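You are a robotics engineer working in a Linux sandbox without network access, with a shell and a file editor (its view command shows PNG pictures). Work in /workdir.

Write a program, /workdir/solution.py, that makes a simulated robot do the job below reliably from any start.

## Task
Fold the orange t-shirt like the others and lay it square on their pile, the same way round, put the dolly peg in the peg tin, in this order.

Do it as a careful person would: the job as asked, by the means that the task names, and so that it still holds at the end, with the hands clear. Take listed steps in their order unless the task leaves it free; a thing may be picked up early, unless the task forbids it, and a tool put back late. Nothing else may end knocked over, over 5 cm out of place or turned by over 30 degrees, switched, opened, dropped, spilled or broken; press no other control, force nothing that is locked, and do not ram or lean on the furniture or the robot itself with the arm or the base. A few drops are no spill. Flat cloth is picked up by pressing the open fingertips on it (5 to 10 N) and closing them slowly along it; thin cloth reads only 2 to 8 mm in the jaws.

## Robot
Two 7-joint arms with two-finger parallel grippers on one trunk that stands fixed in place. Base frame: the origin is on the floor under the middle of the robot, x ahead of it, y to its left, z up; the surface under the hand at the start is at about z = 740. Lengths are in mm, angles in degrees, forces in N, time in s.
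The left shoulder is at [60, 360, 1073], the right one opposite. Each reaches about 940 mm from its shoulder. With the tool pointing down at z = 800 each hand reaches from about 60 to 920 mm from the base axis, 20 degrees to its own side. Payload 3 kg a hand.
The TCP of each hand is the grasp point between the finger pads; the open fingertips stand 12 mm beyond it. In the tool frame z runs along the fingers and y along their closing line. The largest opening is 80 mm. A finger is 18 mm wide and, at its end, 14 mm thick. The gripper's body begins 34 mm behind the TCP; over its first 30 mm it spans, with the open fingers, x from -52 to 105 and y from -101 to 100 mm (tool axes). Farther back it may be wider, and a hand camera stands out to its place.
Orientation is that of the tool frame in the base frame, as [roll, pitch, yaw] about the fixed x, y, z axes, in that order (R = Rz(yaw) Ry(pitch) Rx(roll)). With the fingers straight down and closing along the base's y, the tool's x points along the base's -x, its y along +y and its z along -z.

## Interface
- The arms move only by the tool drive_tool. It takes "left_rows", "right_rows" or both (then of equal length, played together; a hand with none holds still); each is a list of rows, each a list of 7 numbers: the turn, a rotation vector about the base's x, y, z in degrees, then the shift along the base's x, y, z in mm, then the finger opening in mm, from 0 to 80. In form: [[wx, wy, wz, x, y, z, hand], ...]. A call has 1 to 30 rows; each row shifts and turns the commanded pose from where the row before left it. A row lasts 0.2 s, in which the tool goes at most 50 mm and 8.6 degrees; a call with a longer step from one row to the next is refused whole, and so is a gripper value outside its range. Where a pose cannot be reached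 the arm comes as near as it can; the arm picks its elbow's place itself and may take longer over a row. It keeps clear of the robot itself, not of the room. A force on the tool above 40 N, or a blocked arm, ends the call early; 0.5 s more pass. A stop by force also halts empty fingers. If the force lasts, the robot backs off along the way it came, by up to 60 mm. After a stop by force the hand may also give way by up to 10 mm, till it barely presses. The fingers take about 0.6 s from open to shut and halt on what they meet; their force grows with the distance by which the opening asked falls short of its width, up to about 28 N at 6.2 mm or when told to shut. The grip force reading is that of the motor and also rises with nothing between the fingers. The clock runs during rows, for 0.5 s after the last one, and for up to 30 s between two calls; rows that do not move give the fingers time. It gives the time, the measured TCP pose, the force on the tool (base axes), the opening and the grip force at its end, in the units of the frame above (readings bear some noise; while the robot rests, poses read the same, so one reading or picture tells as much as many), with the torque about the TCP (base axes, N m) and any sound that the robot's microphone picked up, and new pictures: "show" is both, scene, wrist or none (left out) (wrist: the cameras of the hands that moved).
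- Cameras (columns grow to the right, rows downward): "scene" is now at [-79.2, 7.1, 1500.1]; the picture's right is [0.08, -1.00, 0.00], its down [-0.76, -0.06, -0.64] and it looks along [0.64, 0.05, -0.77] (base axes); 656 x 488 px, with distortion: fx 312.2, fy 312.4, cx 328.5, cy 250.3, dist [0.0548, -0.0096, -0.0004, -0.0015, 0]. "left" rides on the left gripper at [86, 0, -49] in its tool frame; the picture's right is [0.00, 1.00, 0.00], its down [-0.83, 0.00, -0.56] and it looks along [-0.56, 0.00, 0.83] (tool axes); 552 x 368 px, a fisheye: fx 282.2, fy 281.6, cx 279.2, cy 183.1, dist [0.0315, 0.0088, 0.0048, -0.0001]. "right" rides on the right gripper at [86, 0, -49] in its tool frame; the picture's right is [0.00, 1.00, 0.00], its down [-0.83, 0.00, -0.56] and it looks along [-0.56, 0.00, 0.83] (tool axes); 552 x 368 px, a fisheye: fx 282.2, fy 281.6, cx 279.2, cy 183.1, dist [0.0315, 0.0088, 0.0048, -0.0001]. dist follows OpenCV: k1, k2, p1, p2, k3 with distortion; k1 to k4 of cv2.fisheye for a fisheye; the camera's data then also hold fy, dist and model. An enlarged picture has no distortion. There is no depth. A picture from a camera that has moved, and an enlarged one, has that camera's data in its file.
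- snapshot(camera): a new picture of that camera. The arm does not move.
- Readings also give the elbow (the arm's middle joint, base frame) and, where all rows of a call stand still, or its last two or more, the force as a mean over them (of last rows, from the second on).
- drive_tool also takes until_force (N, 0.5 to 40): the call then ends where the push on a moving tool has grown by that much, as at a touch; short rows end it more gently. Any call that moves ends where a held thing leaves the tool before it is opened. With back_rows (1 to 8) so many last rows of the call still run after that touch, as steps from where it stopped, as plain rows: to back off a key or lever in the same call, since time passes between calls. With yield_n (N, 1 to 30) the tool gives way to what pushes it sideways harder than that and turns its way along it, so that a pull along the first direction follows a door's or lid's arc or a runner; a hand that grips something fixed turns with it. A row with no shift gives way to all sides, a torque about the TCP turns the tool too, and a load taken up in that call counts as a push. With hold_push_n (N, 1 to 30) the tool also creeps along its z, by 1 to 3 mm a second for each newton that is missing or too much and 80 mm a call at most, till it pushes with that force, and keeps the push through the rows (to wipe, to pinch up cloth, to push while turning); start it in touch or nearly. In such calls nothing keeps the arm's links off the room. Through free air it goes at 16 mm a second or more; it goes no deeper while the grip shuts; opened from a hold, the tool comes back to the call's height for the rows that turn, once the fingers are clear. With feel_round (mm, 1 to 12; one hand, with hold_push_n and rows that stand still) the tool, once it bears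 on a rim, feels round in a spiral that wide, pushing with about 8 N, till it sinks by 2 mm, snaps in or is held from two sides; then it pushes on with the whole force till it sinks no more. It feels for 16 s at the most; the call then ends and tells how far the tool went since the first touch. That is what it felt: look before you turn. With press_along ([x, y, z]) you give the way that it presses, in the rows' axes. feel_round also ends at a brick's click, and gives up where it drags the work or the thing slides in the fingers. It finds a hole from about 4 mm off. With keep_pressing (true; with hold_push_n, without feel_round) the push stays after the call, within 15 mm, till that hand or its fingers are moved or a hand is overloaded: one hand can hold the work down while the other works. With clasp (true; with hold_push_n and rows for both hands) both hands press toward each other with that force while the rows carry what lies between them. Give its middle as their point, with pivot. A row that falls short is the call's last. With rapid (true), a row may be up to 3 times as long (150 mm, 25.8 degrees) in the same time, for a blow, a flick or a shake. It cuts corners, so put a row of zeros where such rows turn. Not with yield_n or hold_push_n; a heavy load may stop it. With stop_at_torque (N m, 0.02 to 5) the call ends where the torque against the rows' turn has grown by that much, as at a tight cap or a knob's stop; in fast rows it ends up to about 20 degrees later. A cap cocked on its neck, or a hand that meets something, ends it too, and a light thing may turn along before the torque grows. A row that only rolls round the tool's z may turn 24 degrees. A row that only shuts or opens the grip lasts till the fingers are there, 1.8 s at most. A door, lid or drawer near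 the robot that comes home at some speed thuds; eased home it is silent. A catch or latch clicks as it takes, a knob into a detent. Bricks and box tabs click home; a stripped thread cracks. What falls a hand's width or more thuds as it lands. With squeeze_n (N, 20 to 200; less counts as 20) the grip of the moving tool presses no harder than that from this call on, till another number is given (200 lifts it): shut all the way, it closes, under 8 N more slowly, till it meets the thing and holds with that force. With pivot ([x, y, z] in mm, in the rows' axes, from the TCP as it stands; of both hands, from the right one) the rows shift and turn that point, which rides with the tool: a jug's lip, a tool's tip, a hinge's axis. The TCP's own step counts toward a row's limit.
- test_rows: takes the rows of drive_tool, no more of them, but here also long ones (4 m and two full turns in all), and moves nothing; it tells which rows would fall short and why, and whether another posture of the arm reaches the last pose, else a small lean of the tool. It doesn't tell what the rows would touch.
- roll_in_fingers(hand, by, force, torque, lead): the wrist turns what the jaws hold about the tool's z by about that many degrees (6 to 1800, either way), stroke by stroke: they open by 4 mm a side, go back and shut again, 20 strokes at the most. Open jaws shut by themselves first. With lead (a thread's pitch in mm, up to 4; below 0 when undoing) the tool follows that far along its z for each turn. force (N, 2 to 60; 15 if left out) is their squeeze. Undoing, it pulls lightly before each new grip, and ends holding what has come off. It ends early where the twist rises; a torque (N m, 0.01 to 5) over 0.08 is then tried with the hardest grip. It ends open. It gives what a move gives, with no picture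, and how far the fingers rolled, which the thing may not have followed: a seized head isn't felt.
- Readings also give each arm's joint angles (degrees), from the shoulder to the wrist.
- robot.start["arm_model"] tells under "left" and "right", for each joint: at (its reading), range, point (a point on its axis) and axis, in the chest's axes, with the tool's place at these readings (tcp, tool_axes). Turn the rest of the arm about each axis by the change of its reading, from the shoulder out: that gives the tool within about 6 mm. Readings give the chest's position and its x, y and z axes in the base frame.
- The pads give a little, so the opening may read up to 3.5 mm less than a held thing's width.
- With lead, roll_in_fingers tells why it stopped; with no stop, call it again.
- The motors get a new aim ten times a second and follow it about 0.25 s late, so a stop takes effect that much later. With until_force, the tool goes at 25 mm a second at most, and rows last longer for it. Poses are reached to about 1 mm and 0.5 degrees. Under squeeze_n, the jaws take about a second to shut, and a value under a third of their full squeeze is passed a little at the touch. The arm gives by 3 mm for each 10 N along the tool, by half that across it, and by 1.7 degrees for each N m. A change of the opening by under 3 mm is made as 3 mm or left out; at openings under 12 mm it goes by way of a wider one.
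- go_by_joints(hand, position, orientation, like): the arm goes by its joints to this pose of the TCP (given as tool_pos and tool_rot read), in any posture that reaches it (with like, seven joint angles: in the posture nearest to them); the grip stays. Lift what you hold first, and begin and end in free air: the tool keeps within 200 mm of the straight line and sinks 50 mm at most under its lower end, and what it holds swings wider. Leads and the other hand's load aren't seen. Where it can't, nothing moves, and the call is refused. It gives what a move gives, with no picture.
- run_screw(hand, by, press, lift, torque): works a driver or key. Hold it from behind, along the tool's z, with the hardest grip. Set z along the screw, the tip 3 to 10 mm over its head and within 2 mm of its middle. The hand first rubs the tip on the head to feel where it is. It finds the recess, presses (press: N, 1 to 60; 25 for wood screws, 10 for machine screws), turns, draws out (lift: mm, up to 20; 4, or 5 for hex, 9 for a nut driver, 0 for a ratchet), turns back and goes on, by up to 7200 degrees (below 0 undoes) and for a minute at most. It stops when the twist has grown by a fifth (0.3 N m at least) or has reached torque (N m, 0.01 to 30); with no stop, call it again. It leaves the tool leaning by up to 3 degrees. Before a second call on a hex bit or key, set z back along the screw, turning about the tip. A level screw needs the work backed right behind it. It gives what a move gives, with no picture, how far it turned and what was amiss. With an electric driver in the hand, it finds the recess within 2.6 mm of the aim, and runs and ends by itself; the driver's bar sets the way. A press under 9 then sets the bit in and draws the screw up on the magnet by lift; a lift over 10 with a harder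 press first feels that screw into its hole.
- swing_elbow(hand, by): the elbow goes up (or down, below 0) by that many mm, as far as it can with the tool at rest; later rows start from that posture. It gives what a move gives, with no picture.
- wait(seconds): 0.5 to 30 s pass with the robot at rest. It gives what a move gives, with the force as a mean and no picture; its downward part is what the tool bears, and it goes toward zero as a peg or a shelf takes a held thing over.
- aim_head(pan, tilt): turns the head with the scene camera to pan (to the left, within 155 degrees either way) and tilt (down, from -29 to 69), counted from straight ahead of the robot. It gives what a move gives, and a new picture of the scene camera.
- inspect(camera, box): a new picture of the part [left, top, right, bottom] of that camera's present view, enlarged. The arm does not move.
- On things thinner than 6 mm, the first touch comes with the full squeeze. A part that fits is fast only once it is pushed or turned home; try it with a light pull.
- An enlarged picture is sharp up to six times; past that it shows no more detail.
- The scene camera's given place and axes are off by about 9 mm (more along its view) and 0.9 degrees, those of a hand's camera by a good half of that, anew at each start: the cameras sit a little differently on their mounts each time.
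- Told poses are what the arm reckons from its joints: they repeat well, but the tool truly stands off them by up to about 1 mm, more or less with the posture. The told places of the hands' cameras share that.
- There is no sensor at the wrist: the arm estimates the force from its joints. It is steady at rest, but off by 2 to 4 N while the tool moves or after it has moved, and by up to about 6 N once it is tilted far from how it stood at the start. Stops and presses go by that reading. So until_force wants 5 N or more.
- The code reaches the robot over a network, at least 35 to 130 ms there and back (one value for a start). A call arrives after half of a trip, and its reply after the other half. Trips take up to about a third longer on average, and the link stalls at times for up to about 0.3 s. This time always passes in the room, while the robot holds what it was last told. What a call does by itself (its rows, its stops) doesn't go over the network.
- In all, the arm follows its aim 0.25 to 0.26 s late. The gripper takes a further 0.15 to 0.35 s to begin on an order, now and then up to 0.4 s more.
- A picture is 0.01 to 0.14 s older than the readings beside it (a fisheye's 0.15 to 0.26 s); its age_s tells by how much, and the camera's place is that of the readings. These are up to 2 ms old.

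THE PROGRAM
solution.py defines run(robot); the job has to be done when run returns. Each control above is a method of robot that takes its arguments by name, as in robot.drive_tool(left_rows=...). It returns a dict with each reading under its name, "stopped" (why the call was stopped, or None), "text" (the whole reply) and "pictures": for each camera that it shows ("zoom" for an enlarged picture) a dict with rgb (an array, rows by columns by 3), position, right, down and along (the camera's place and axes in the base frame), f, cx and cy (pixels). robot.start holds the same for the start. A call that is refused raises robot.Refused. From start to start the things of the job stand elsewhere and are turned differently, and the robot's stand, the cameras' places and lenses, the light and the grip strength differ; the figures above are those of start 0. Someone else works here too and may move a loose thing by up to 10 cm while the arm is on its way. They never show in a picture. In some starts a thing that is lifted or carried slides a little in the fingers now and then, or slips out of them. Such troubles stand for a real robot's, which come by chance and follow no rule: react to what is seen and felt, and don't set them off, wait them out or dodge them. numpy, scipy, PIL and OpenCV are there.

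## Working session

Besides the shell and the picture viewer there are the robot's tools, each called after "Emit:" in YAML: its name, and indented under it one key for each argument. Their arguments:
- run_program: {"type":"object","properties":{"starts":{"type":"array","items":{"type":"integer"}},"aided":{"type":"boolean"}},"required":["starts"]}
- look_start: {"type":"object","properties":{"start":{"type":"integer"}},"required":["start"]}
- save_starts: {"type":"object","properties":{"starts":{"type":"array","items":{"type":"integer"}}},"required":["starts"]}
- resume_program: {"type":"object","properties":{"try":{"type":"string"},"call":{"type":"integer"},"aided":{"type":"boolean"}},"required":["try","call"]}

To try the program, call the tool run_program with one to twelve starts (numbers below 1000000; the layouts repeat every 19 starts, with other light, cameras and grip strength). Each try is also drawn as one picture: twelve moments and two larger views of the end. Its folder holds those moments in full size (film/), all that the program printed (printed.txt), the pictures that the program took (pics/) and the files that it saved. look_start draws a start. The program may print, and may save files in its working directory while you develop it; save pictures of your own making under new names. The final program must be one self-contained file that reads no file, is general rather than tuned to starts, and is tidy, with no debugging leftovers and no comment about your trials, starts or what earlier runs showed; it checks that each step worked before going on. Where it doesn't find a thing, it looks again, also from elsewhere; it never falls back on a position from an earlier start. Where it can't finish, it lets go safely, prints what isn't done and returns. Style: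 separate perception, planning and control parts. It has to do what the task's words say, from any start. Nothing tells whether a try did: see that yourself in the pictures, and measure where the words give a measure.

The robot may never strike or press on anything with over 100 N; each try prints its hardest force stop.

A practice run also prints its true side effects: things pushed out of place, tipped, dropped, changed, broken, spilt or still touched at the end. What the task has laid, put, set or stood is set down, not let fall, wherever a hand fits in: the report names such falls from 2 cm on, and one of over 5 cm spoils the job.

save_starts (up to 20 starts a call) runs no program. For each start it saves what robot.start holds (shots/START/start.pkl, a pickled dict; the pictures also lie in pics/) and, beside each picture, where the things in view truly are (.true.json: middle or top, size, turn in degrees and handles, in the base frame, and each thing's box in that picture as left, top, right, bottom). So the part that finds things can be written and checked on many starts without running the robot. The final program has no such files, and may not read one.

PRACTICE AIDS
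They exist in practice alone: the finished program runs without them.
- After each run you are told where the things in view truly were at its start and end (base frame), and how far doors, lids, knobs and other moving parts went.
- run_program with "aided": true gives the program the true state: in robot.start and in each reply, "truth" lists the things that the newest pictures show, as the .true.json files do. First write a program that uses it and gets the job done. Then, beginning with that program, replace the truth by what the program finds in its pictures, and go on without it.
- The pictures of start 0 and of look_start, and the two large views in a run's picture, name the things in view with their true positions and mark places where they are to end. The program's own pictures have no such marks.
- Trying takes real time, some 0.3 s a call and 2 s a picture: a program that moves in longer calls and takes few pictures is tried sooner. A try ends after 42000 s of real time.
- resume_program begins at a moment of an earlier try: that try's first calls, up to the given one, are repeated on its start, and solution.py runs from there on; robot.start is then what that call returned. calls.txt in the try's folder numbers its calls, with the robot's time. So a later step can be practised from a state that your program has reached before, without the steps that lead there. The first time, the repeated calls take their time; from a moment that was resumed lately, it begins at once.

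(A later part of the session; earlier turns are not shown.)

Emit:
run_program:
  starts: [228,229,230,231,232,235,243,244,245,246]
  aided: true

```text
start 228: the program ran to its end; ended at 2053 s after 840 calls; force stops 1, the hardest at 40 N; side effects: none; picture: runs/034_start228/film.png
truly, at the start (base frame, mm): orange t-shirt middle [475.0, 360.0, 770.0], its own corners (two of the hem, then the upper outer ends) [[449.0, 379.0, 746.0], [436.0, 357.0, 746.0], [477.0, 269.0, 745.0], [394.0, 445.0, 745.0]], the middle of its top edge [497.0, 403.0, 745.0], 25% lying open; dolly peg middle [739.0, 318.0, 748.0], turned -33.0 degrees; peg tin top [719.0, -389.0, 744.0], turned -93.0 degrees; shallow laundry basket middle [461.0, 349.0, 765.0], turned -97.0 degrees; yellow two-by-two brick middle [366.0, 569.0, 752.0], turned 94.0 degrees; blue two-by-two brick middle [483.0, 601.0, 752.0], turned 87.0 degrees; blue two-by-four brick middle [364.0, 646.0, 752.0], turned -91.0 degrees; clear blue two-by-two brick middle [486.0, 664.0, 752.0], turned -94.0 degrees; folded green t-shirt middle [442.0, -390.0, 771.0], turned -88.0 degrees; folded red t-shirt middle [452.0, -385.0, 750.0], turned -90.0 degrees
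truly, at the end (base frame, mm): orange t-shirt middle [424.0, -385.0, 793.0], its own corners (two of the hem, then the upper outer ends) [[517.0, -346.0, 790.0], [514.0, -427.0, 792.0], [411.0, -405.0, 787.0], [366.0, -325.0, 791.0]], the middle of its top edge [541.0, -380.0, 783.0], 27% lying open; dolly peg middle [720.0, -387.0, 752.0], turned -92.0 degrees; peg tin top [719.0, -389.0, 744.0], turned -93.0 degrees; yellow two-by-two brick middle [366.0, 569.0, 752.0], turned 94.0 degrees; blue two-by-four brick middle [364.0, 646.0, 752.0], turned -91.0 degrees; yellow two-by-two brick middle [364.0, 720.0, 752.0], turned 86.0 degrees; yellow two-by-two brick middle [426.0, 721.0, 752.0], turned -92.0 degrees; blue two-by-two brick middle [483.0, 601.0, 752.0], turned 87.0 degrees; clear blue two-by-two brick middle [486.0, 664.0, 752.0], turned -94.0 degrees; folded green t-shirt middle [447.0, -414.0, 771.0], turned -81.0 degrees; black two-by-two brick middle [482.0, 723.0, 752.0], turned 94.0 degrees; folded red t-shirt middle [453.0, -386.0, 750.0], turned -90.0 degrees; red two-by-four brick middle [546.0, 704.0, 752.0], turned 91.0 degrees; shallow laundry basket middle [455.0, 339.0, 765.0], turned -98.0 degrees; grey base plate middle [451.0, 877.0, 745.0], turned 90.0 degrees
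Setback: the shirt is not folded neatly: something sticks out
Setback: what was held has slipped out of the fingers
Setback: what was held has slipped out of the fingers
Setback: the shirt does not come to lie flat
Setback: stopped in row 3 (left hand): the force on the tool passed its limit at 40 N (the readings are from after the stop); the commanded pose is now the measured one
Setback: the shirt is not folded neatly: its collar is not in the middle
Setback: the shirt's sides are not folded in straight

start 229: the program ran to its end; ended at 2254 s after 893 calls; force stops 3, the hardest at 258 N; side effects: none; picture: runs/034_start229/film.png
truly, at the start (base frame, mm): orange t-shirt middle [449.0, 224.0, 770.0], its own corners (two of the hem, then the upper outer ends) [[419.0, 236.0, 746.0], [412.0, 211.0, 746.0], [474.0, 137.0, 745.0], [348.0, 285.0, 745.0]], the middle of its top edge [458.0, 272.0, 745.0], 24% lying open; dolly peg middle [697.0, 243.0, 748.0], turned 25.0 degrees; peg tin top [655.0, -455.0, 744.0], turned -111.0 degrees; shallow laundry basket middle [438.0, 210.0, 765.0], turned -81.0 degrees; blue two-by-two brick middle [433.0, 451.0, 752.0], turned 87.0 degrees; yellow two-by-two brick middle [316.0, 420.0, 752.0], turned 94.0 degrees; clear blue two-by-two brick middle [436.0, 514.0, 752.0], turned -94.0 degrees; blue two-by-four brick middle [314.0, 496.0, 752.0], turned -91.0 degrees; red two-by-four brick middle [495.0, 554.0, 752.0], turned 91.0 degrees; black two-by-two brick middle [432.0, 573.0, 752.0], turned 94.0 degrees; yellow two-by-two brick middle [376.0, 571.0, 752.0], turned -92.0 degrees; yellow two-by-two brick middle [314.0, 570.0, 752.0], turned 86.0 degrees; peg tin middle [655.0, -455.0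, 755.0], turned -111.0 degrees
truly, at the end (base frame, mm): orange t-shirt middle [377.0, -500.0, 796.0], its own corners (two of the hem, then the upper outer ends) [[467.0, -477.0, 793.0], [463.0, -536.0, 789.0], [320.0, -547.0, 797.0], [346.0, -432.0, 798.0]], the middle of its top edge [493.0, -529.0, 784.0], 26% lying open; dolly peg middle [656.0, -454.0, 752.0], turned 70.0 degrees; peg tin top [655.0, -455.0, 744.0], turned -111.0 degrees; yellow two-by-two brick middle [314.0, 570.0, 752.0], turned 86.0 degrees; folded green t-shirt middle [401.0, -524.0, 771.0], turned -88.0 degrees; yellow two-by-two brick middle [376.0, 571.0, 752.0], turned -92.0 degrees; blue two-by-four brick middle [314.0, 496.0, 752.0], turned -91.0 degrees; black two-by-two brick middle [432.0, 573.0, 752.0], turned 94.0 degrees; folded red t-shirt middle [410.0, -510.0, 750.0], turned -94.0 degrees; clear blue two-by-two brick middle [436.0, 514.0, 752.0], turned -94.0 degrees; grey base plate middle [401.0, 727.0, 745.0], turned 90.0 degrees; yellow two-by-two brick middle [316.0, 420.0, 752.0], turned 94.0 degrees; blue two-by-two brick middle [433.0, 451.0, 752.0], turned 87.0 degrees; red two-by-four brick middle [495.0, 554.0, 752.0], turned 91.0 degrees
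Setback: stopped in row 8 (left hand): the arm was blocked (arm near the other arm); the commanded pose is now the measured one
Setback: the shirt is not folded neatly: its size is wrong
Setback: stopped in row 4 (right hand): the force on the tool passed its limit at 57 N (the readings are from after the stop); the commanded pose is now the measured one
Setback: stopped in row 4 (right hand): the force on the tool passed its limit at 68 N (the readings are from after the stop); the commanded pose is now the measured one
Setback: the shirt does not come to lie flat
Setback: stopped in row 3 (right hand): the force on the tool passed its limit at 258 N (the readings are from after the stop); the commanded pose is now the measured one
Setback: the shirt's sides are not folded in straight

start 230: the program ran to its end; ended at 458 s after 210 calls; force stops 0; side effects: none; picture: runs/034_start230/film.png
truly, at the start (base frame, mm): orange t-shirt middle [596.0, 415.0, 770.0], its own corners (two of the hem, then the upper outer ends) [[568.0, 432.0, 746.0], [556.0, 409.0, 746.0], [604.0, 325.0, 745.0], [508.0, 494.0, 745.0]], the middle of its top edge [614.0, 460.0, 745.0], 25% lying open; dolly peg middle [740.0, 235.0, 748.0], turned -168.0 degrees; peg tin top [815.0, -405.0, 744.0], turned -77.0 degrees; shallow laundry basket middle [582.0, 403.0, 765.0], turned -93.0 degrees; folded green t-shirt middle [545.0, -406.0, 771.0], turned -93.0 degrees; folded red t-shirt middle [555.0, -405.0, 750.0], turned -95.0 degrees; yellow two-by-two brick middle [466.0, 570.0, 752.0], turned 94.0 degrees
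truly, at the end (base frame, mm): orange t-shirt middle [526.0, -403.0, 794.0], its own corners (two of the hem, then the upper outer ends) [[616.0, -382.0, 788.0], [605.0, -427.0, 792.0], [507.0, -454.0, 792.0], [539.0, -358.0, 791.0]], the middle of its top edge [648.0, -427.0, 783.0], 28% lying open; dolly peg middle [813.0, -407.0, 752.0], turned -76.0 degrees; peg tin top [815.0, -405.0, 744.0], turned -77.0 degrees; yellow two-by-two brick middle [466.0, 570.0, 752.0], turned 94.0 degrees; blue two-by-four brick middle [464.0, 646.0, 752.0], turned -91.0 degrees; yellow two-by-two brick middle [464.0, 721.0, 752.0], turned 86.0 degrees; yellow two-by-two brick middle [526.0, 721.0, 752.0], turned -92.0 degrees; folded green t-shirt middle [545.0, -425.0, 771.0], turned -89.0 degrees; blue two-by-two brick middle [583.0, 601.0, 752.0], turned 87.0 degrees; clear blue two-by-two brick middle [586.0, 664.0, 752.0], turned -94.0 degrees; black two-by-two brick middle [582.0, 723.0, 752.0], turned 94.0 degrees; folded red t-shirt middle [554.0, -407.0, 750.0], turned -95.0 degrees

start 231: the program ran to its end; ended at 672 s after 292 calls; force stops 0; side effects: none; picture: runs/034_start231/film.png
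truly, at the start (base frame, mm): orange t-shirt middle [499.0, 87.0, 770.0], its own corners (two of the hem, then the upper outer ends) [[468.0, 99.0, 746.0], [461.0, 74.0, 746.0], [523.0, 0.0, 745.0], [397.0, 148.0, 745.0]], the middle of its top edge [508.0, 134.0, 745.0], 25% lying open; dolly peg middle [774.0, 2.0, 748.0], turned -132.0 degrees; peg tin top [745.0, -639.0, 744.0], turned -110.0 degrees; shallow laundry basket middle [488.0, 73.0, 765.0], turned -82.0 degrees; blue two-by-two brick middle [483.0, 301.0, 752.0], turned 87.0 degrees; yellow two-by-two brick middle [366.0, 270.0, 752.0], turned 94.0 degrees; clear blue two-by-two brick middle [486.0, 364.0, 752.0], turned -94.0 degrees; red two-by-four brick middle [545.0, 404.0, 752.0], turned 91.0 degrees; blue two-by-four brick middle [364.0, 346.0, 752.0], turned -91.0 degrees
truly, at the end (base frame, mm): orange t-shirt middle [424.0, -722.0, 793.0], its own corners (two of the hem, then the upper outer ends) [[504.0, -695.0, 787.0], [509.0, -756.0, 789.0], [432.0, -773.0, 791.0], [452.0, -767.0, 801.0]], the middle of its top edge [541.0, -715.0, 783.0], 26% lying open; dolly peg middle [745.0, -638.0, 752.0], turned -110.0 degrees; peg tin top [745.0, -639.0, 744.0], turned -110.0 degrees; grey base plate middle [451.0, 577.0, 745.0], turned 90.0 degrees; folded green t-shirt middle [448.0, -733.0, 771.0], turned -84.0 degrees; yellow two-by-two brick middle [364.0, 421.0, 752.0], turned 86.0 degrees; folded red t-shirt middle [456.0, -719.0, 750.0], turned -90.0 degrees; yellow two-by-two brick middle [426.0, 421.0, 752.0], turned -92.0 degrees; black two-by-two brick middle [482.0, 423.0, 752.0], turned 94.0 degrees; blue two-by-four brick middle [364.0, 346.0, 752.0], turned -91.0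 degrees; clear blue two-by-two brick middle [486.0, 364.0, 752.0], turned -94.0 degrees; red two-by-four brick middle [545.0, 404.0, 752.0], turned 91.0 degrees
Setback: the shirt's sides are not folded in straight
Setback: no tip of the shirt could be pinched

start 232: the program ran to its end; ended at 396 s after 182 calls; force stops 0; side effects: none; picture: runs/034_start232/film.png
truly, at the start (base frame, mm): orange t-shirt middle [424.0, 53.0, 770.0], its own corners (two of the hem, then the upper outer ends) [[396.0, 70.0, 746.0], [385.0, 47.0, 746.0], [434.0, -36.0, 745.0], [335.0, 131.0, 745.0]], the middle of its top edge [441.0, 99.0, 745.0], 25% lying open; dolly peg middle [650.0, -79.0, 748.0], turned -1.0 degrees; peg tin top [698.0, -648.0, 744.0], turned -93.0 degrees; shallow laundry basket middle [411.0, 41.0, 765.0], turned -91.0 degrees; blue two-by-two brick middle [433.0, 251.0, 752.0], turned 87.0 degrees; yellow two-by-two brick middle [316.0, 220.0, 752.0], turned 94.0 degrees; clear blue two-by-two brick middle [436.0, 314.0, 752.0], turned -94.0 degrees; blue two-by-four brick middle [314.0, 296.0, 752.0], turned -91.0 degrees; red two-by-four brick middle [495.0, 354.0, 752.0], turned 91.0 degrees; black two-by-two brick middle [432.0, 373.0, 752.0], turned 94.0 degrees; yellow two-by-two brick middle [376.0, 371.0, 752.0], turned -92.0 degrees; peg tin middle [698.0, -648.0, 755.0], turned -93.0 degrees; yellow two-by-two brick middle [314.0, 370.0, 752.0], turned 86.0 degrees
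truly, at the end (base frame, mm): orange t-shirt middle [383.0, -739.0, 794.0], its own corners (two of the hem, then the upper outer ends) [[480.0, -692.0, 789.0], [471.0, -745.0, 795.0], [375.0, -775.0, 790.0], [416.0, -794.0, 806.0]], the middle of its top edge [489.0, -736.0, 784.0], 26% lying open; dolly peg middle [698.0, -651.0, 752.0], turned -93.0 degrees; peg tin top [698.0, -648.0, 744.0], turned -93.0 degrees; grey base plate middle [401.0, 527.0, 745.0], turned 90.0 degrees; folded green t-shirt middle [404.0, -761.0, 771.0], turned -82.0 degrees; folded red t-shirt middle [412.0, -734.0, 750.0], turned -89.0 degrees; yellow two-by-two brick middle [314.0, 370.0, 752.0], turned 86.0 degrees; yellow two-by-two brick middle [376.0, 371.0, 752.0], turned -92.0 degrees; black two-by-two brick middle [432.0, 373.0, 752.0], turned 94.0 degrees; blue two-by-four brick middle [314.0, 296.0, 752.0], turned -91.0 degrees; red two-by-four brick middle [495.0, 354.0, 752.0], turned 91.0 degrees; clear blue two-by-two brick middle [436.0, 314.0, 752.0], turned -94.0 degrees

start 235: the program ran to its end; ended at 474 s after 223 calls; force stops 0; side effects: none; picture: runs/034_start235/film.png
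truly, at the start (base frame, mm): orange t-shirt middle [542.0, 218.0, 770.0], its own corners (two of the hem, then the upper outer ends) [[512.0, 230.0, 746.0], [504.0, 205.0, 746.0], [566.0, 131.0, 745.0], [441.0, 280.0, 745.0]], the middle of its top edge [551.0, 265.0, 745.0], 25% lying open; dolly peg middle [803.0, 256.0, 748.0], turned -41.0 degrees; peg tin top [763.0, -512.0, 744.0], turned -63.0 degrees; shallow laundry basket middle [531.0, 204.0, 765.0], turned -82.0 degrees; blue two-by-two brick middle [533.0, 451.0, 752.0], turned 87.0 degrees; yellow two-by-two brick middle [416.0, 420.0, 752.0], turned 94.0 degrees; clear blue two-by-two brick middle [536.0, 514.0, 752.0], turned -94.0 degrees; blue two-by-four brick middle [414.0, 496.0, 752.0], turned -91.0 degrees; red two-by-four brick middle [595.0, 554.0, 752.0], turned 91.0 degrees; black two-by-two brick middle [532.0, 573.0, 752.0], turned 94.0 degrees; yellow two-by-two brick middle [476.0, 571.0, 752.0], turned -92.0 degrees; yellow two-by-two brick middle [414.0, 571.0, 752.0], turned 86.0 degrees
truly, at the end (base frame, mm): orange t-shirt middle [471.0, -550.0, 795.0], its own corners (two of the hem, then the upper outer ends) [[540.0, -509.0, 787.0], [554.0, -572.0, 795.0], [458.0, -570.0, 787.0], [442.0, -483.0, 784.0]], the middle of its top edge [591.0, -545.0, 783.0], 25% lying open; dolly peg middle [765.0, -512.0, 752.0], turned -64.0 degrees; peg tin top [763.0, -512.0, 744.0], turned -62.0 degrees; yellow two-by-two brick middle [414.0, 571.0, 752.0], turned 86.0 degrees; blue two-by-four brick middle [414.0, 496.0, 752.0], turned -91.0 degrees; folded green t-shirt middle [502.0, -570.0, 771.0], turned -76.0 degrees; yellow two-by-two brick middle [476.0, 571.0, 752.0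], turned -92.0 degrees; folded red t-shirt middle [509.0, -546.0, 750.0], turned -83.0 degrees; yellow two-by-two brick middle [416.0, 420.0, 752.0], turned 94.0 degrees; black two-by-two brick middle [532.0, 573.0, 752.0], turned 94.0 degrees; grey base plate middle [501.0, 727.0, 745.0], turned 90.0 degrees; clear blue two-by-two brick middle [536.0, 514.0, 752.0], turned -94.0 degrees; blue two-by-two brick middle [533.0, 451.0, 752.0], turned 87.0 degrees; red two-by-four brick middle [595.0, 554.0, 752.0], turned 91.0 degrees

start 243: the program ran to its end; ended at 893 s after 384 calls; force stops 0; side effects: none; picture: runs/034_start243/film.png
truly, at the start (base frame, mm): orange t-shirt middle [542.0, 176.0, 770.0], its own corners (two of the hem, then the upper outer ends) [[513.0, 193.0, 746.0], [503.0, 169.0, 746.0], [554.0, 87.0, 745.0], [450.0, 251.0, 745.0]], the middle of its top edge [558.0, 222.0, 745.0], 25% lying open; dolly peg middle [736.0, 169.0, 748.0], turned 68.0 degrees; peg tin top [693.0, -548.0, 744.0], turned -60.0 degrees; shallow laundry basket middle [529.0, 164.0, 765.0], turned -89.0 degrees; blue two-by-two brick middle [483.0, 401.0, 752.0], turned 87.0 degrees; yellow two-by-two brick middle [366.0, 370.0, 752.0], turned 94.0 degrees; clear blue two-by-two brick middle [486.0, 464.0, 752.0], turned -94.0 degrees; blue two-by-four brick middle [364.0, 446.0, 752.0], turned -91.0 degrees; red two-by-four brick middle [545.0, 504.0, 752.0], turned 91.0 degrees; black two-by-two brick middle [482.0, 523.0, 752.0], turned 94.0 degrees; yellow two-by-two brick middle [426.0, 521.0, 752.0], turned -92.0 degrees
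truly, at the end (base frame, mm): orange t-shirt middle [427.0, -617.0, 793.0], its own corners (two of the hem, then the upper outer ends) [[516.0, -584.0, 792.0], [514.0, -637.0, 788.0], [415.0, -690.0, 790.0], [400.0, -526.0, 771.0]], the middle of its top edge [542.0, -615.0, 783.0], 27% lying open; dolly peg middle [695.0, -547.0, 752.0], turned -60.0 degrees; peg tin top [693.0, -548.0, 744.0], turned -60.0 degrees; yellow two-by-two brick middle [364.0, 521.0, 752.0], turned 86.0 degrees; folded green t-shirt middle [442.0, -645.0, 771.0], turned -83.0 degrees; yellow two-by-two brick middle [426.0, 521.0, 752.0], turned -92.0 degrees; folded red t-shirt middle [450.0, -623.0, 750.0], turned -91.0 degrees; blue two-by-four brick middle [364.0, 446.0, 752.0], turned -91.0 degrees; grey base plate middle [451.0, 677.0, 745.0], turned 90.0 degrees; black two-by-two brick middle [482.0, 523.0, 752.0], turned 94.0 degrees; clear blue two-by-two brick middle [486.0, 464.0, 752.0], turned -94.0 degrees; yellow two-by-two brick middle [366.0, 370.0, 752.0], turned 94.0 degrees; red two-by-four brick middle [545.0, 504.0, 752.0], turned 91.0 degrees; blue two-by-two brick middle [483.0, 401.0, 752.0], turned 87.0 degrees
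Setback: the shirt is not folded neatly: its size is wrong, it is not square, something sticks out

start 244: the program ran to its end; ended at 1888 s after 785 calls; force stops 1, the hardest at 40 N; side effects: none; picture: runs/034_start244/film.png
truly, at the start (base frame, mm): orange t-shirt middle [451.0, 109.0, 770.0], its own corners (two of the hem, then the upper outer ends) [[434.0, 137.0, 746.0], [413.0, 121.0, 746.0], [419.0, 25.0, 745.0], [406.0, 219.0, 745.0]], the middle of its top edge [487.0, 142.0, 745.0], 25% lying open; dolly peg middle [722.0, 54.0, 748.0], turned -114.0 degrees; peg tin top [653.0, -534.0, 744.0], turned -114.0 degrees; shallow laundry basket middle [434.0, 104.0, 765.0], turned -118.0 degrees; blue two-by-two brick middle [433.0, 351.0, 752.0], turned 87.0 degrees; red two-by-four brick middle [495.0, 454.0, 752.0], turned 91.0 degrees; clear blue two-by-two brick middle [436.0, 414.0, 752.0], turned -94.0 degrees; leaflet middle [723.0, 565.0, 873.0], turned -90.0 degrees; peg tin middle [653.0, -534.0, 755.0], turned -114.0 degrees
truly, at the end (base frame, mm): orange t-shirt middle [364.0, -649.0, 790.0], its own corners (two of the hem, then the upper outer ends) [[458.0, -581.0, 790.0], [454.0, -676.0, 793.0], [395.0, -685.0, 791.0], [337.0, -603.0, 787.0]], the middle of its top edge [473.0, -670.0, 783.0], 28% lying open; dolly peg middle [659.0, -551.0, 752.0], turned -112.0 degrees; peg tin top [657.0, -555.0, 744.0], turned -113.0 degrees; folded green t-shirt middle [389.0, -679.0, 771.0], turned -84.0 degrees; folded red t-shirt middle [398.0, -663.0, 750.0], turned -91.0 degrees; grey base plate middle [401.0, 627.0, 745.0], turned 90.0 degrees; yellow two-by-two brick middle [314.0, 470.0, 752.0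], turned 86.0 degrees; yellow two-by-two brick middle [376.0, 471.0, 752.0], turned -92.0 degrees; black two-by-two brick middle [432.0, 473.0, 752.0], turned 94.0 degrees; blue two-by-four brick middle [314.0, 396.0, 752.0], turned -91.0 degrees; clear blue two-by-two brick middle [436.0, 414.0, 752.0], turned -94.0 degrees; red two-by-four brick middle [495.0, 454.0, 752.0], turned 91.0 degrees; yellow two-by-two brick middle [316.0, 320.0, 752.0], turned 94.0 degrees; blue two-by-two brick middle [433.0, 351.0, 752.0], turned 87.0 degrees
Setback: the shirt is not folded neatly: its collar is not in the middle, it is not smooth
solution.py:1710: RuntimeWarning: invalid value encountered in divide
  d = p.slide / length(p.slide) * p.width / 2
solution.py:1684: RuntimeWarning: invalid value encountered in cast
  if len(points): cv2.polylines(im, [np.round(s.grid.cells(points)).astype(np.int32)], closed, colour, 2)
Setback: what was held has slipped out of the fingers
Setback: no tip of the shirt could be pinched
Setback: the orange shirt is not in sight
Setback: stopped in row 3 (right hand): the force on the tool passed its limit at 40 N (the readings are from after the stop); the commanded pose is now the measured one
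Setback: stopped in row 4 (right hand): the held thing left the tool; the commanded pose is now the measured one
Setback: no tip of the shirt could be pinched
Setback: no tip of the shirt could be pinched
Setback: no tip of the shirt could be pinched
Setback: the orange shirt is not in sight
Setback: the shirt does not come to lie flat

start 245: the program ran to its end; ended at 2057 s after 803 calls; force stops 6, the hardest at 107 N; side effects: none; picture: runs/034_start245/film.png
truly, at the start (base frame, mm): orange t-shirt middle [417.0, 445.0, 770.0], its own corners (two of the hem, then the upper outer ends) [[390.0, 463.0, 746.0], [378.0, 440.0, 746.0], [422.0, 355.0, 745.0], [331.0, 526.0, 745.0]], the middle of its top edge [436.0, 489.0, 745.0], 25% lying open; dolly peg middle [681.0, 451.0, 748.0], turned -121.0 degrees; peg tin top [669.0, -223.0, 744.0], turned -60.0 degrees; shallow laundry basket middle [403.0, 433.0, 765.0], turned -94.0 degrees; yellow two-by-two brick middle [316.0, 669.0, 752.0], turned 94.0 degrees; blue two-by-two brick middle [433.0, 701.0, 752.0], turned 87.0 degrees; blue two-by-four brick middle [314.0, 746.0, 752.0], turned -91.0 degrees; folded green t-shirt middle [393.0, -282.0, 771.0], turned -86.0 degrees; peg tin middle [669.0, -223.0, 755.0], turned -60.0 degrees; folded red t-shirt middle [405.0, -275.0, 750.0], turned -89.0 degrees; clear blue two-by-two brick middle [436.0, 764.0, 752.0], turned -94.0 degrees
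truly, at the end (base frame, mm): orange t-shirt middle [376.0, -275.0, 795.0], its own corners (two of the hem, then the upper outer ends) [[455.0, -237.0, 790.0], [463.0, -318.0, 788.0], [356.0, -275.0, 786.0], [328.0, -209.0, 789.0]], the middle of its top edge [494.0, -268.0, 783.0], 26% lying open; dolly peg middle [666.0, -226.0, 752.0], turned -59.0 degrees; peg tin top [665.0, -225.0, 744.0], turned -60.0 degrees; yellow two-by-two brick middle [316.0, 669.0, 752.0], turned 94.0 degrees; blue two-by-four brick middle [314.0, 746.0, 752.0], turned -91.0 degrees; blue two-by-two brick middle [433.0, 701.0, 752.0], turned 87.0 degrees; shallow laundry basket middle [405.0, 435.0, 765.0], turned -94.0 degrees; clear blue two-by-two brick middle [436.0, 764.0, 752.0], turned -94.0 degrees; yellow two-by-two brick middle [314.0, 820.0, 752.0], turned 86.0 degrees; yellow two-by-two brick middle [376.0, 821.0, 752.0], turned -92.0 degrees; black two-by-two brick middle [432.0, 823.0, 752.0], turned 94.0 degrees; red two-by-four brick middle [496.0, 804.0, 752.0], turned 91.0 degrees; folded green t-shirt middle [396.0, -298.0, 771.0], turned -80.0 degrees
Setback: stopped in row 8 (left hand): the force on the tool passed its limit at 94 N (the readings are from after the stop); the commanded pose is now the measured one
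Setback: stopped in row 8 (left hand): the force on the tool passed its limit at 75 N (the readings are from after the stop); the commanded pose is now the measured one
Setback: stopped in row 8 (left hand): the force on the tool passed its limit at 44 N (the readings are from after the stop); the commanded pose is now the measured one
Setback: the shirt's sides are not folded in straight
Setback: stopped in row 8 (left hand): the force on the tool passed its limit at 78 N (the readings are from after the stop); the commanded pose is now the measured one
Setback: stopped in row 8 (left hand): the force on the tool passed its limit at 107 N (the readings are from after the stop); the commanded pose is now the measured one
Setback: stopped in row 8 (left hand): the force on the tool passed its limit at 90 N (the readings are from after the stop); the commanded pose is now the measured one
Setback: the shirt's sides are not folded in straight
Setback: stopped in row 24 (right hand): the held thing left the tool; the commanded pose is now the measured one
Setback: the shirt does not come to lie flat
Setback: stopped in row 4 (left hand): the held thing left the tool; the commanded pose is now the measured one

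start 246: the program ran to its end; ended at 1322 s after 539 calls; force stops 0; side effects: none; picture: runs/034_start246/film.png
truly, at the start (base frame, mm): orange t-shirt middle [523.0, 339.0, 770.0], its own corners (two of the hem, then the upper outer ends) [[494.0, 353.0, 746.0], [484.0, 329.0, 746.0], [540.0, 250.0, 745.0], [428.0, 409.0, 745.0]], the middle of its top edge [536.0, 385.0, 745.0], 25% lying open; dolly peg middle [700.0, 282.0, 748.0], turned -138.0 degrees; peg tin top [785.0, -486.0, 744.0], turned -111.0 degrees; shallow laundry basket middle [511.0, 326.0, 765.0], turned -87.0 degrees; yellow two-by-two brick middle [416.0, 520.0, 752.0], turned 94.0 degrees; blue two-by-two brick middle [533.0, 551.0, 752.0], turned 87.0 degrees; blue two-by-four brick middle [414.0, 596.0, 752.0], turned -91.0 degrees; folded green t-shirt middle [503.0, -450.0, 771.0], turned -90.0 degrees; clear blue two-by-two brick middle [536.0, 614.0, 752.0], turned -94.0 degrees; folded red t-shirt middle [514.0, -447.0, 750.0], turned -93.0 degrees
truly, at the end (base frame, mm): orange t-shirt middle [484.0, -437.0, 797.0], its own corners (two of the hem, then the upper outer ends) [[565.0, -385.0, 789.0], [571.0, -487.0, 790.0], [452.0, -449.0, 787.0], [455.0, -377.0, 790.0]], the middle of its top edge [599.0, -445.0, 786.0], 24% lying open; dolly peg middle [785.0, -487.0, 752.0], turned -110.0 degrees; peg tin top [785.0, -486.0, 744.0], turned -111.0 degrees; blue two-by-four brick middle [414.0, 596.0, 752.0], turned -91.0 degrees; yellow two-by-two brick middle [414.0, 671.0, 752.0], turned 86.0 degrees; yellow two-by-two brick middle [416.0, 520.0, 752.0], turned 94.0 degrees; yellow two-by-two brick middle [476.0, 671.0, 752.0], turned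 -92.0 degrees; folded green t-shirt middle [506.0, -474.0, 771.0], turned -83.0 degrees; clear blue two-by-two brick middle [536.0, 614.0, 752.0], turned -94.0 degrees; blue two-by-two brick middle [533.0, 551.0, 752.0], turned 87.0 degrees; black two-by-two brick middle [532.0, 673.0, 752.0], turned 94.0 degrees; folded red t-shirt middle [514.0, -452.0, 750.0], turned -91.0 degrees; red two-by-four brick middle [595.0, 654.0, 752.0], turned 91.0 degrees; grey base plate middle [501.0, 827.0, 745.0], turned 90.0 degrees
Setback: the shirt is not folded neatly: its collar is not in the middle
Setback: the orange shirt is not in sight
Setback: the shirt does not come to lie flat
```

```bash
cd /workdir; for s in 229 245 228 244; do echo == $s; grep -n -B3 "PRINT Setback: stopped.*\(force on\|blocked\)" runs/034_start$s/log.txt | grep -v PRINT | cut -c1-190; done
```

```text
== 229
102-  SLAB [559, -137] 10.7 [431, 189] 0.853
103-STRIP
104-t=255/973 pinch.pinch.travel l[356, -100, 812, -79, -5, 5] f[1, 0, -2] w40.0 g0 r[365, -231, 812, 101, 1, -2] f[0, 0, 1] w40.6 g0 stopped in row 8 (left hand): the arm was blocked (arm n
--
556-  FIT True [799.9  74.9 249.2   1.    0.9 115.4 -66.7] 0.97 0.94 misfit 0.073 area 79308.0 print False
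557-  COLLAR [671, -336] 73 3.3
558-t=1492/6187 pinch.pinch.travel l[517, -230, 932, -47, -13, 12] f[0, -1, -4] w39.9 g0 r[805, -343, 959, 132, -6, -3] f[2, 1, 0] w39.6 g0 stopped in row 4 (right hand): the force on the to
--
565-  FIT True [800.9  77.3 249.7   1.    0.9 114.9 -67.2] 0.97 0.94 misfit 0.071 area 79335.0 print False
566-  COLLAR [674, -336] 74 3.3
567-t=1514/6207 pinch.pinch.travel l[520, -230, 931, -46, -13, 11] f[1, 0, -3] w39.9 g0 r[804, -345, 957, 133, -6, -3] f[0, 0, -1] w39.6 g0 stopped in row 4 (right hand): the force on the to
--
575-  FIT True [801.5  75.9 249.5   1.    1.  114.4 -63.6] 0.97 0.95 misfit 0.071 area 79188.0 print False
576-  COLLAR [673, -337] 74 3.2
577-t=1536/6226 pinch.pinch.travel l[510, -229, 965, -32, -16, 7] f[0, -1, -2] w39.9 g0 r[807, -348, 966, 134, -1, -4] f[4, 4, -2] w39.6 g0 stopped in row 3 (right hand): the force on the to
== 245
67-  COLLAR [297, 58] 2 2.4
68-  SIDES [297, 58] 5.8 [[148, 206, 186, 100, 82], [164, 214, 139, 144, 154]] ([132, 204], [117, -25])
69-t=210/772 pinch.pinch.travel l[423, 266, 768, -39, 22, -16] f[0, 0, 4] w39.9 g0 stopped in row 8 (left hand): the force on the tool passed its limit at 94 N (the readings are from after t
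--
74-  COLLAR [297, 62] 0 2.4
75-  SIDES [297, 62] 5.2 [[146, 204, 182, 99, 82], [166, 216, 148, 144, 154]] ([132, 202], [117, -25])
76-t=229/793 pinch.pinch.travel l[424, 267, 768, -40, 21, -16] f[1, 0, 0] w39.9 g0 stopped in row 8 (left hand): the force on the tool passed its limit at 75 N (the readings are from after t
--
81-  COLLAR [297, 60] 1 2.4
82-  SIDES [297, 60] 5.5 [[148, 205, 184, 99, 82], [166, 215, 140, 145, 154]] ([132, 203], [117, -25])
83-t=248/814 pinch.pinch.travel l[424, 267, 767, -39, 22, -16] f[1, 0, 2] w39.9 g0 stopped in row 8 (left hand): the force on the tool passed its limit at 44 N (the readings are from after t
--
265-  COLLAR [289, 62] 0 2.4
266-  SIDES [289, 62] 6.0 [[149, 191, 166, 101, 80], [176, 214, 155, 154, 154]] ([131, 189], [116, 1])
267-t=743/2974 pinch.pinch.travel l[390, 257, 762, -144, -22, -15] f[0, 0, 0] w39.7 g0 stopped in row 8 (left hand): the force on the tool passed its limit at 78 N (the readings are from aft
--
272-  COLLAR [287, 62] 0 2.5
273-  SIDES [287, 62] 6.0 [[149, 193, 171, 101, 79], [174, 214, 155, 154, 154]] ([132, 191], [116, 1])
274-t=762/2993 pinch.pinch.travel l[389, 259, 763, -144, -24, -17] f[1, 0, 1] w39.7 g0 stopped in row 8 (left hand): the force on the tool passed its limit at 107 N (the readings are from af
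--
279-  COLLAR [287, 62] 0 2.4
280-  SIDES [287, 62] 6.1 [[149, 194, 171, 101, 79], [174, 214, 155, 154, 154]] ([132, 191], [116, 1])
281-t=781/3012 pinch.pinch.travel l[390, 258, 763, -144, -24, -17] f[1, 0, 0] w39.7 g0 stopped in row 8 (left hand): the force on the tool passed its limit at 90 N (the readings are from aft
== 228
376-  SIDES [326, -2] -0.2 [[155, 194, 179, 107, 99], [180, 184, 151, 152, 154]] ([103, 194], [78, -2])
377-t=1013/4269 pinch.pinch.travel l[416, 183, 760, -135, -20, -18] f[4, 0, 0] w39.6 g0 
378-t=1014/4274 turn_over.pinch.pinch l[417, 184, 758, -135, -20, -18] f[0, 1, 2] w39.6 g0 stopped in row 3 (left hand): the force on the tool passed its limit at 40 N (the readings are from
== 244
297-  SIDES [323, -357] 26.9 [[165, 215, 161, 148, 159], [184, 199, 155, 154, 154]] ([408, 161], [405, 37])
298-t=747/3341 pinch.pinch.travel r[618, -32, 760, 27, -1, 1] f[0, 0, 1] w39.9 g0 
299-t=748/3344 turn_over.pinch.pinch r[618, -32, 758, 27, -1, 1] f[1, 1, 1] w39.9 g0 stopped in row 3 (right hand): the force on the tool passed its limit at 40 N (the readings are from afte
```

```bash
cd /workdir && for d in runs/034_*; do echo "== $d"; grep "FOLD\|JUDGE.*'\|draw_up.pinch.pinch" $d/log.txt | sed 's/^t=.*draw_up.*f\[.*\] w/  up w/; s/  FOLD//' | cut -c1-130; done; python dev/key.py 034 150
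```

```text
== runs/034_start228
 [226, 194] full 0.837 bulge 16 collar 3.6 y6 creased 0.050 off [198, 368] 1.7 edge 379 neck [87, 32]
  JUDGE 1.0 ['something sticks out']
 [210, 186] full 0.949 bulge 3 collar 4.3 y20 creased 0.000 off [191, 361] -2.8 edge 370 neck [88, 8]
 [221, 186] full 0.907 bulge 3 collar 4.4 y20 creased 0.008 off [12, 286] -0.1 edge 291 neck [82, 0]
 [220, 187] full 0.914 bulge 2 collar 4.2 y20 creased 0.029 off [4, 283] 0.3 edge 288 neck [85, 0]
  JUDGE 0.4 ['its collar is not in the middle']
 [218, 187] full 0.920 bulge 3 collar 4.2 y-8 creased 0.025 off [212, 350] 3.4 edge 361 neck [110, 6]
 [219, 188] full 0.906 bulge 4 collar 2.9 y-10 creased 0.065 off [9, 283] -1.9 edge 292 neck [107, 2]
  up w7.1 g19 
  up w7.1 g18 
 [221, 186] full 0.895 bulge 4 collar 3.3 y-4 creased 0.010 off [-1, -1] 4.6 edge 14 neck [102, 2]
 push [-70, -69] [-14, 14]
 push [-83, 52] [14, 12]
 [228, 187] full 0.860 bulge 6 collar 3.5 y-8 creased 0.029 off [0, 1] 2.3 edge 10 neck [101, -2]
== runs/034_start229
 [220, 218] full 0.847 bulge 14 collar 2.9 y10 creased 0.031 off [223, 413] 22.3 edge 466 neck [105, -8]
  JUDGE 1.0 ['its size is wrong']
 [220, 195] full 0.888 bulge 6 collar 4.6 y6 creased 0.030 off [211, 411] 22.7 edge 454 neck [108, -24]
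 [223, 192] full 0.882 bulge 4 collar 5.0 y2 creased 0.060 off [3, 284] 3.6 edge 298 neck [108, -31]
  up w7.5 g24 
  up w7.5 g24 
 [212, 196] full 0.870 bulge 11 collar 4.1 y-22 creased 0.026 off [1, 3] 1.4 edge 14 neck [95, -26]
== runs/034_start230
 [215, 189] full 0.903 bulge 5 collar 5.3 y14 creased 0.000 off [164, 418] 7.1 edge 436 neck [80, -17]
 [217, 185] full 0.914 bulge 3 collar 5.9 y-2 creased 0.000 off [3, 280] -0.7 edge 285 neck [80, -17]
  up w8.0 g19 
  up w8.0 g19 
 [223, 186] full 0.922 bulge 3 collar 3.5 y-4 creased 0.002 off [3, -2] 2.3 edge 11 neck [109, -14]
 push [-67, -68] [-16, 9]
 push [-83, 58] [14, 9]
 [224, 188] full 0.915 bulge 3 collar 3.5 y-8 creased 0.000 off [-2, 2] -1.0 edge 9 neck [110, -17]
 push [-85, -53] [10, -12]
 [223, 189] full 0.916 bulge 4 collar 3.5 y-8 creased 0.000 off [-1, -2] 0.8 edge 10 neck [109, -17]
== runs/034_start231
 [222, 182] full 0.934 bulge 3 collar 4.4 y-18 creased 0.000 off [182, 462] 24.6 edge 514 neck [111, -4]
 [221, 182] full 0.929 bulge 2 collar 3.9 y10 creased 0.001 off [5, 280] 0.2 edge 282 neck [110, -2]
  up w7.5 g21 
  up w7.5 g21 
 [223, 182] full 0.890 bulge 6 collar 3.5 y6 creased 0.003 off [-5, 0] 6.3 edge 17 neck [106, -2]
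 push [-66, -69] [-19, 13]
 push [-95, 51] [21, 14]
 [218, 186] full 0.901 bulge 4 collar 3.6 y12 creased 0.036 off [-6, 1] -0.8 edge 8 neck [104, 2]
== runs/034_start232
 [221, 178] full 0.908 bulge 5 collar 3.4 y-4 creased 0.002 off [188, 407] 26.9 edge 467 neck [108, -9]
 [221, 179] full 0.899 bulge 5 collar 3.4 y-8 creased 0.011 off [6, 279] 1.1 edge 281 neck [104, -9]
  up w7.2 g8 
  up w7.2 g8 
 [217, 185] full 0.877 bulge 7 collar 2.7 y2 creased 0.041 off [-4, 1] 1.2 edge 7 neck [103, 0]
 push [-69, -55] [-17, 2]
 push [-83, 53] [19, 3]
 [217, 189] full 0.864 bulge 9 collar 3.5 y2 creased 0.038 off [-7, 1] 0.0 edge 7 neck [98, -3]
== runs/034_start235
 [225, 184] full 0.879 bulge 8 collar 3.8 y6 creased 0.004 off [220, 404] 15.6 edge 435 neck [110, -2]
 [222, 178] full 0.889 bulge 5 collar 3.2 y10 creased 0.017 off [9, 280] -3.5 edge 287 neck [107, 2]
  up w8.7 g31 
  up w8.7 g30 
 [217, 183] full 0.886 bulge 7 collar 2.6 y8 creased 0.000 off [-2, -8] 3.2 edge 16 neck [103, 0]
 push [-62, -73] [-24, 17]
 push [-86, 40] [15, 19]
 [215, 181] full 0.922 bulge 3 collar 2.8 y-2 creased 0.001 off [-8, 4] -6.1 edge 19 neck [103, -4]
 push [-89, -46] [10, -17]
 push [-70, 71] [-4, -20]
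 [220, 179] full 0.905 bulge 4 collar 2.6 y4 creased 0.006 off [-7, -7] 2.2 edge 12 neck [104, -6]
== runs/034_start243
 [226, 215] full 0.781 bulge 17 collar 3.4 y-8 creased 0.001 off [211, 450] 21.0 edge 502 neck [103, -20]
  JUDGE 1.0 ['its size is wrong', 'it is not square', 'something sticks out']
 [206, 190] full 0.907 bulge 5 collar 4.5 y-6 creased 0.023 off [227, 439] 11.8 edge 465 neck [81, 2]
 [209, 189] full 0.892 bulge 6 collar 4.3 y-6 creased 0.044 off [3, 279] 0.6 edge 285 neck [73, 2]
  up w7.8 g34 
  up w7.8 g33 
 [216, 192] full 0.891 bulge 6 collar 3.0 y-10 creased 0.002 off [-1, -1] 4.0 edge 15 neck [103, 2]
 push [-63, -71] [-10, 12]
 push [-80, 53] [17, 13]
 [218, 190] full 0.896 bulge 3 collar 3.1 y-16 creased 0.002 off [1, 5] 2.4 edge 15 neck [103, -5]
== runs/034_start244
 [216, 194] full 0.893 bulge 9 collar 3.9 y-14 creased 0.066 off [205, 437] 27.8 edge 491 neck [102, -39]
 [218, 192] full 0.891 bulge 4 collar 4.7 y-16 creased 0.051 off [6, 282] 0.3 edge 289 neck [98, -41]
  JUDGE 0.0 ['its collar is not in the middle', 'it is not smooth']
 [221, 188] full 0.902 bulge 4 collar 4.2 y18 creased 0.001 off [236, 404] 20.2 edge 444 neck [108, 6]
 [217, 187] full 0.916 bulge 4 collar 4.3 y18 creased 0.000 off [4, 277] 0.1 edge 282 neck [107, 8]
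  up w8.4 g6 
  up w8.4 g6 
 [213, 199] full 0.871 bulge 9 collar 3.0 y-8 creased 0.000 off [1, 15] 1.7 edge 29 neck [101, -4]
 push [-56, -41] [-28, -23]
 push [-79, 72] [2, -19]
 [209, 204] full 0.869 bulge 7 collar 3.3 y2 creased 0.000 off [-7, 4] 0.1 edge 17 neck [102, -8]
 push [-69, -50] [-15, -15]
 [207, 208] full 0.851 bulge 8 collar 3.7 y-24 creased 0.000 off [-13, 5] -1.4 edge 23 neck [100, -14]
== runs/034_start245
 [224, 174] full 0.856 bulge 9 collar 5.7 y-12 creased 0.052 off [219, 335] 2.9 edge 342 neck [76, 0]
 [222, 173] full 0.870 bulge 5 collar 6.3 y-6 creased 0.025 off [4, 278] -1.3 edge 282 neck [69, -1]
  up w8.9 g32 
  up w8.9 g31 
 [223, 178] full 0.890 bulge 5 collar 2.9 y2 creased 0.018 off [-3, 0] 9.5 edge 21 neck [104, -6]
 push [-73, -71] [-12, 22]
 push [-91, 40] [24, 19]
 [228, 181] full 0.856 bulge 12 collar 3.4 y-0 creased 0.011 off [0, 7] -0.7 edge 10 neck [105, -4]
 push [-87, -38] [6, -19]
 push [-62, 63] [-13, -10]
 [224, 183] full 0.872 bulge 9 collar 2.4 y4 creased 0.012 off [-3, 6] 1.8 edge 12 neck [108, -4]
== runs/034_start246
 [218, 198] full 0.880 bulge 7 collar 4.6 y-2 creased 0.001 off [178, 435] 4.8 edge 453 neck [109, 10]
 [231, 195] full 0.853 bulge 5 collar 3.6 y20 creased 0.007 off [14, 286] -0.4 edge 295 neck [107, 9]
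 [231, 197] full 0.849 bulge 6 collar 3.8 y18 creased 0.005 off [1, 280] 0.9 edge 291 neck [107, 7]
  JUDGE 0.0 ['its collar is not in the middle']
 [221, 181] full 0.852 bulge 8 collar 4.5 y-12 creased 0.009 off [169, 391] 5.3 edge 403 neck [104, -10]
 [216, 176] full 0.898 bulge 5 collar 4.2 y6 creased 0.025 off [7, 278] -3.3 edge 286 neck [103, -3]
  up w7.6 g11 
  up w7.6 g10 
 [217, 177] full 0.892 bulge 4 collar 3.3 y6 creased 0.009 off [-1, 3] 5.1 edge 14 neck [101, -3]
 push [-65, -61] [-17, 13]
 push [-85, 47] [15, 11]
 [214, 175] full 0.901 bulge 6 collar 3.4 y6 creased 0.029 off [-2, 3] 0.9 edge 6 neck [100, -3]
```

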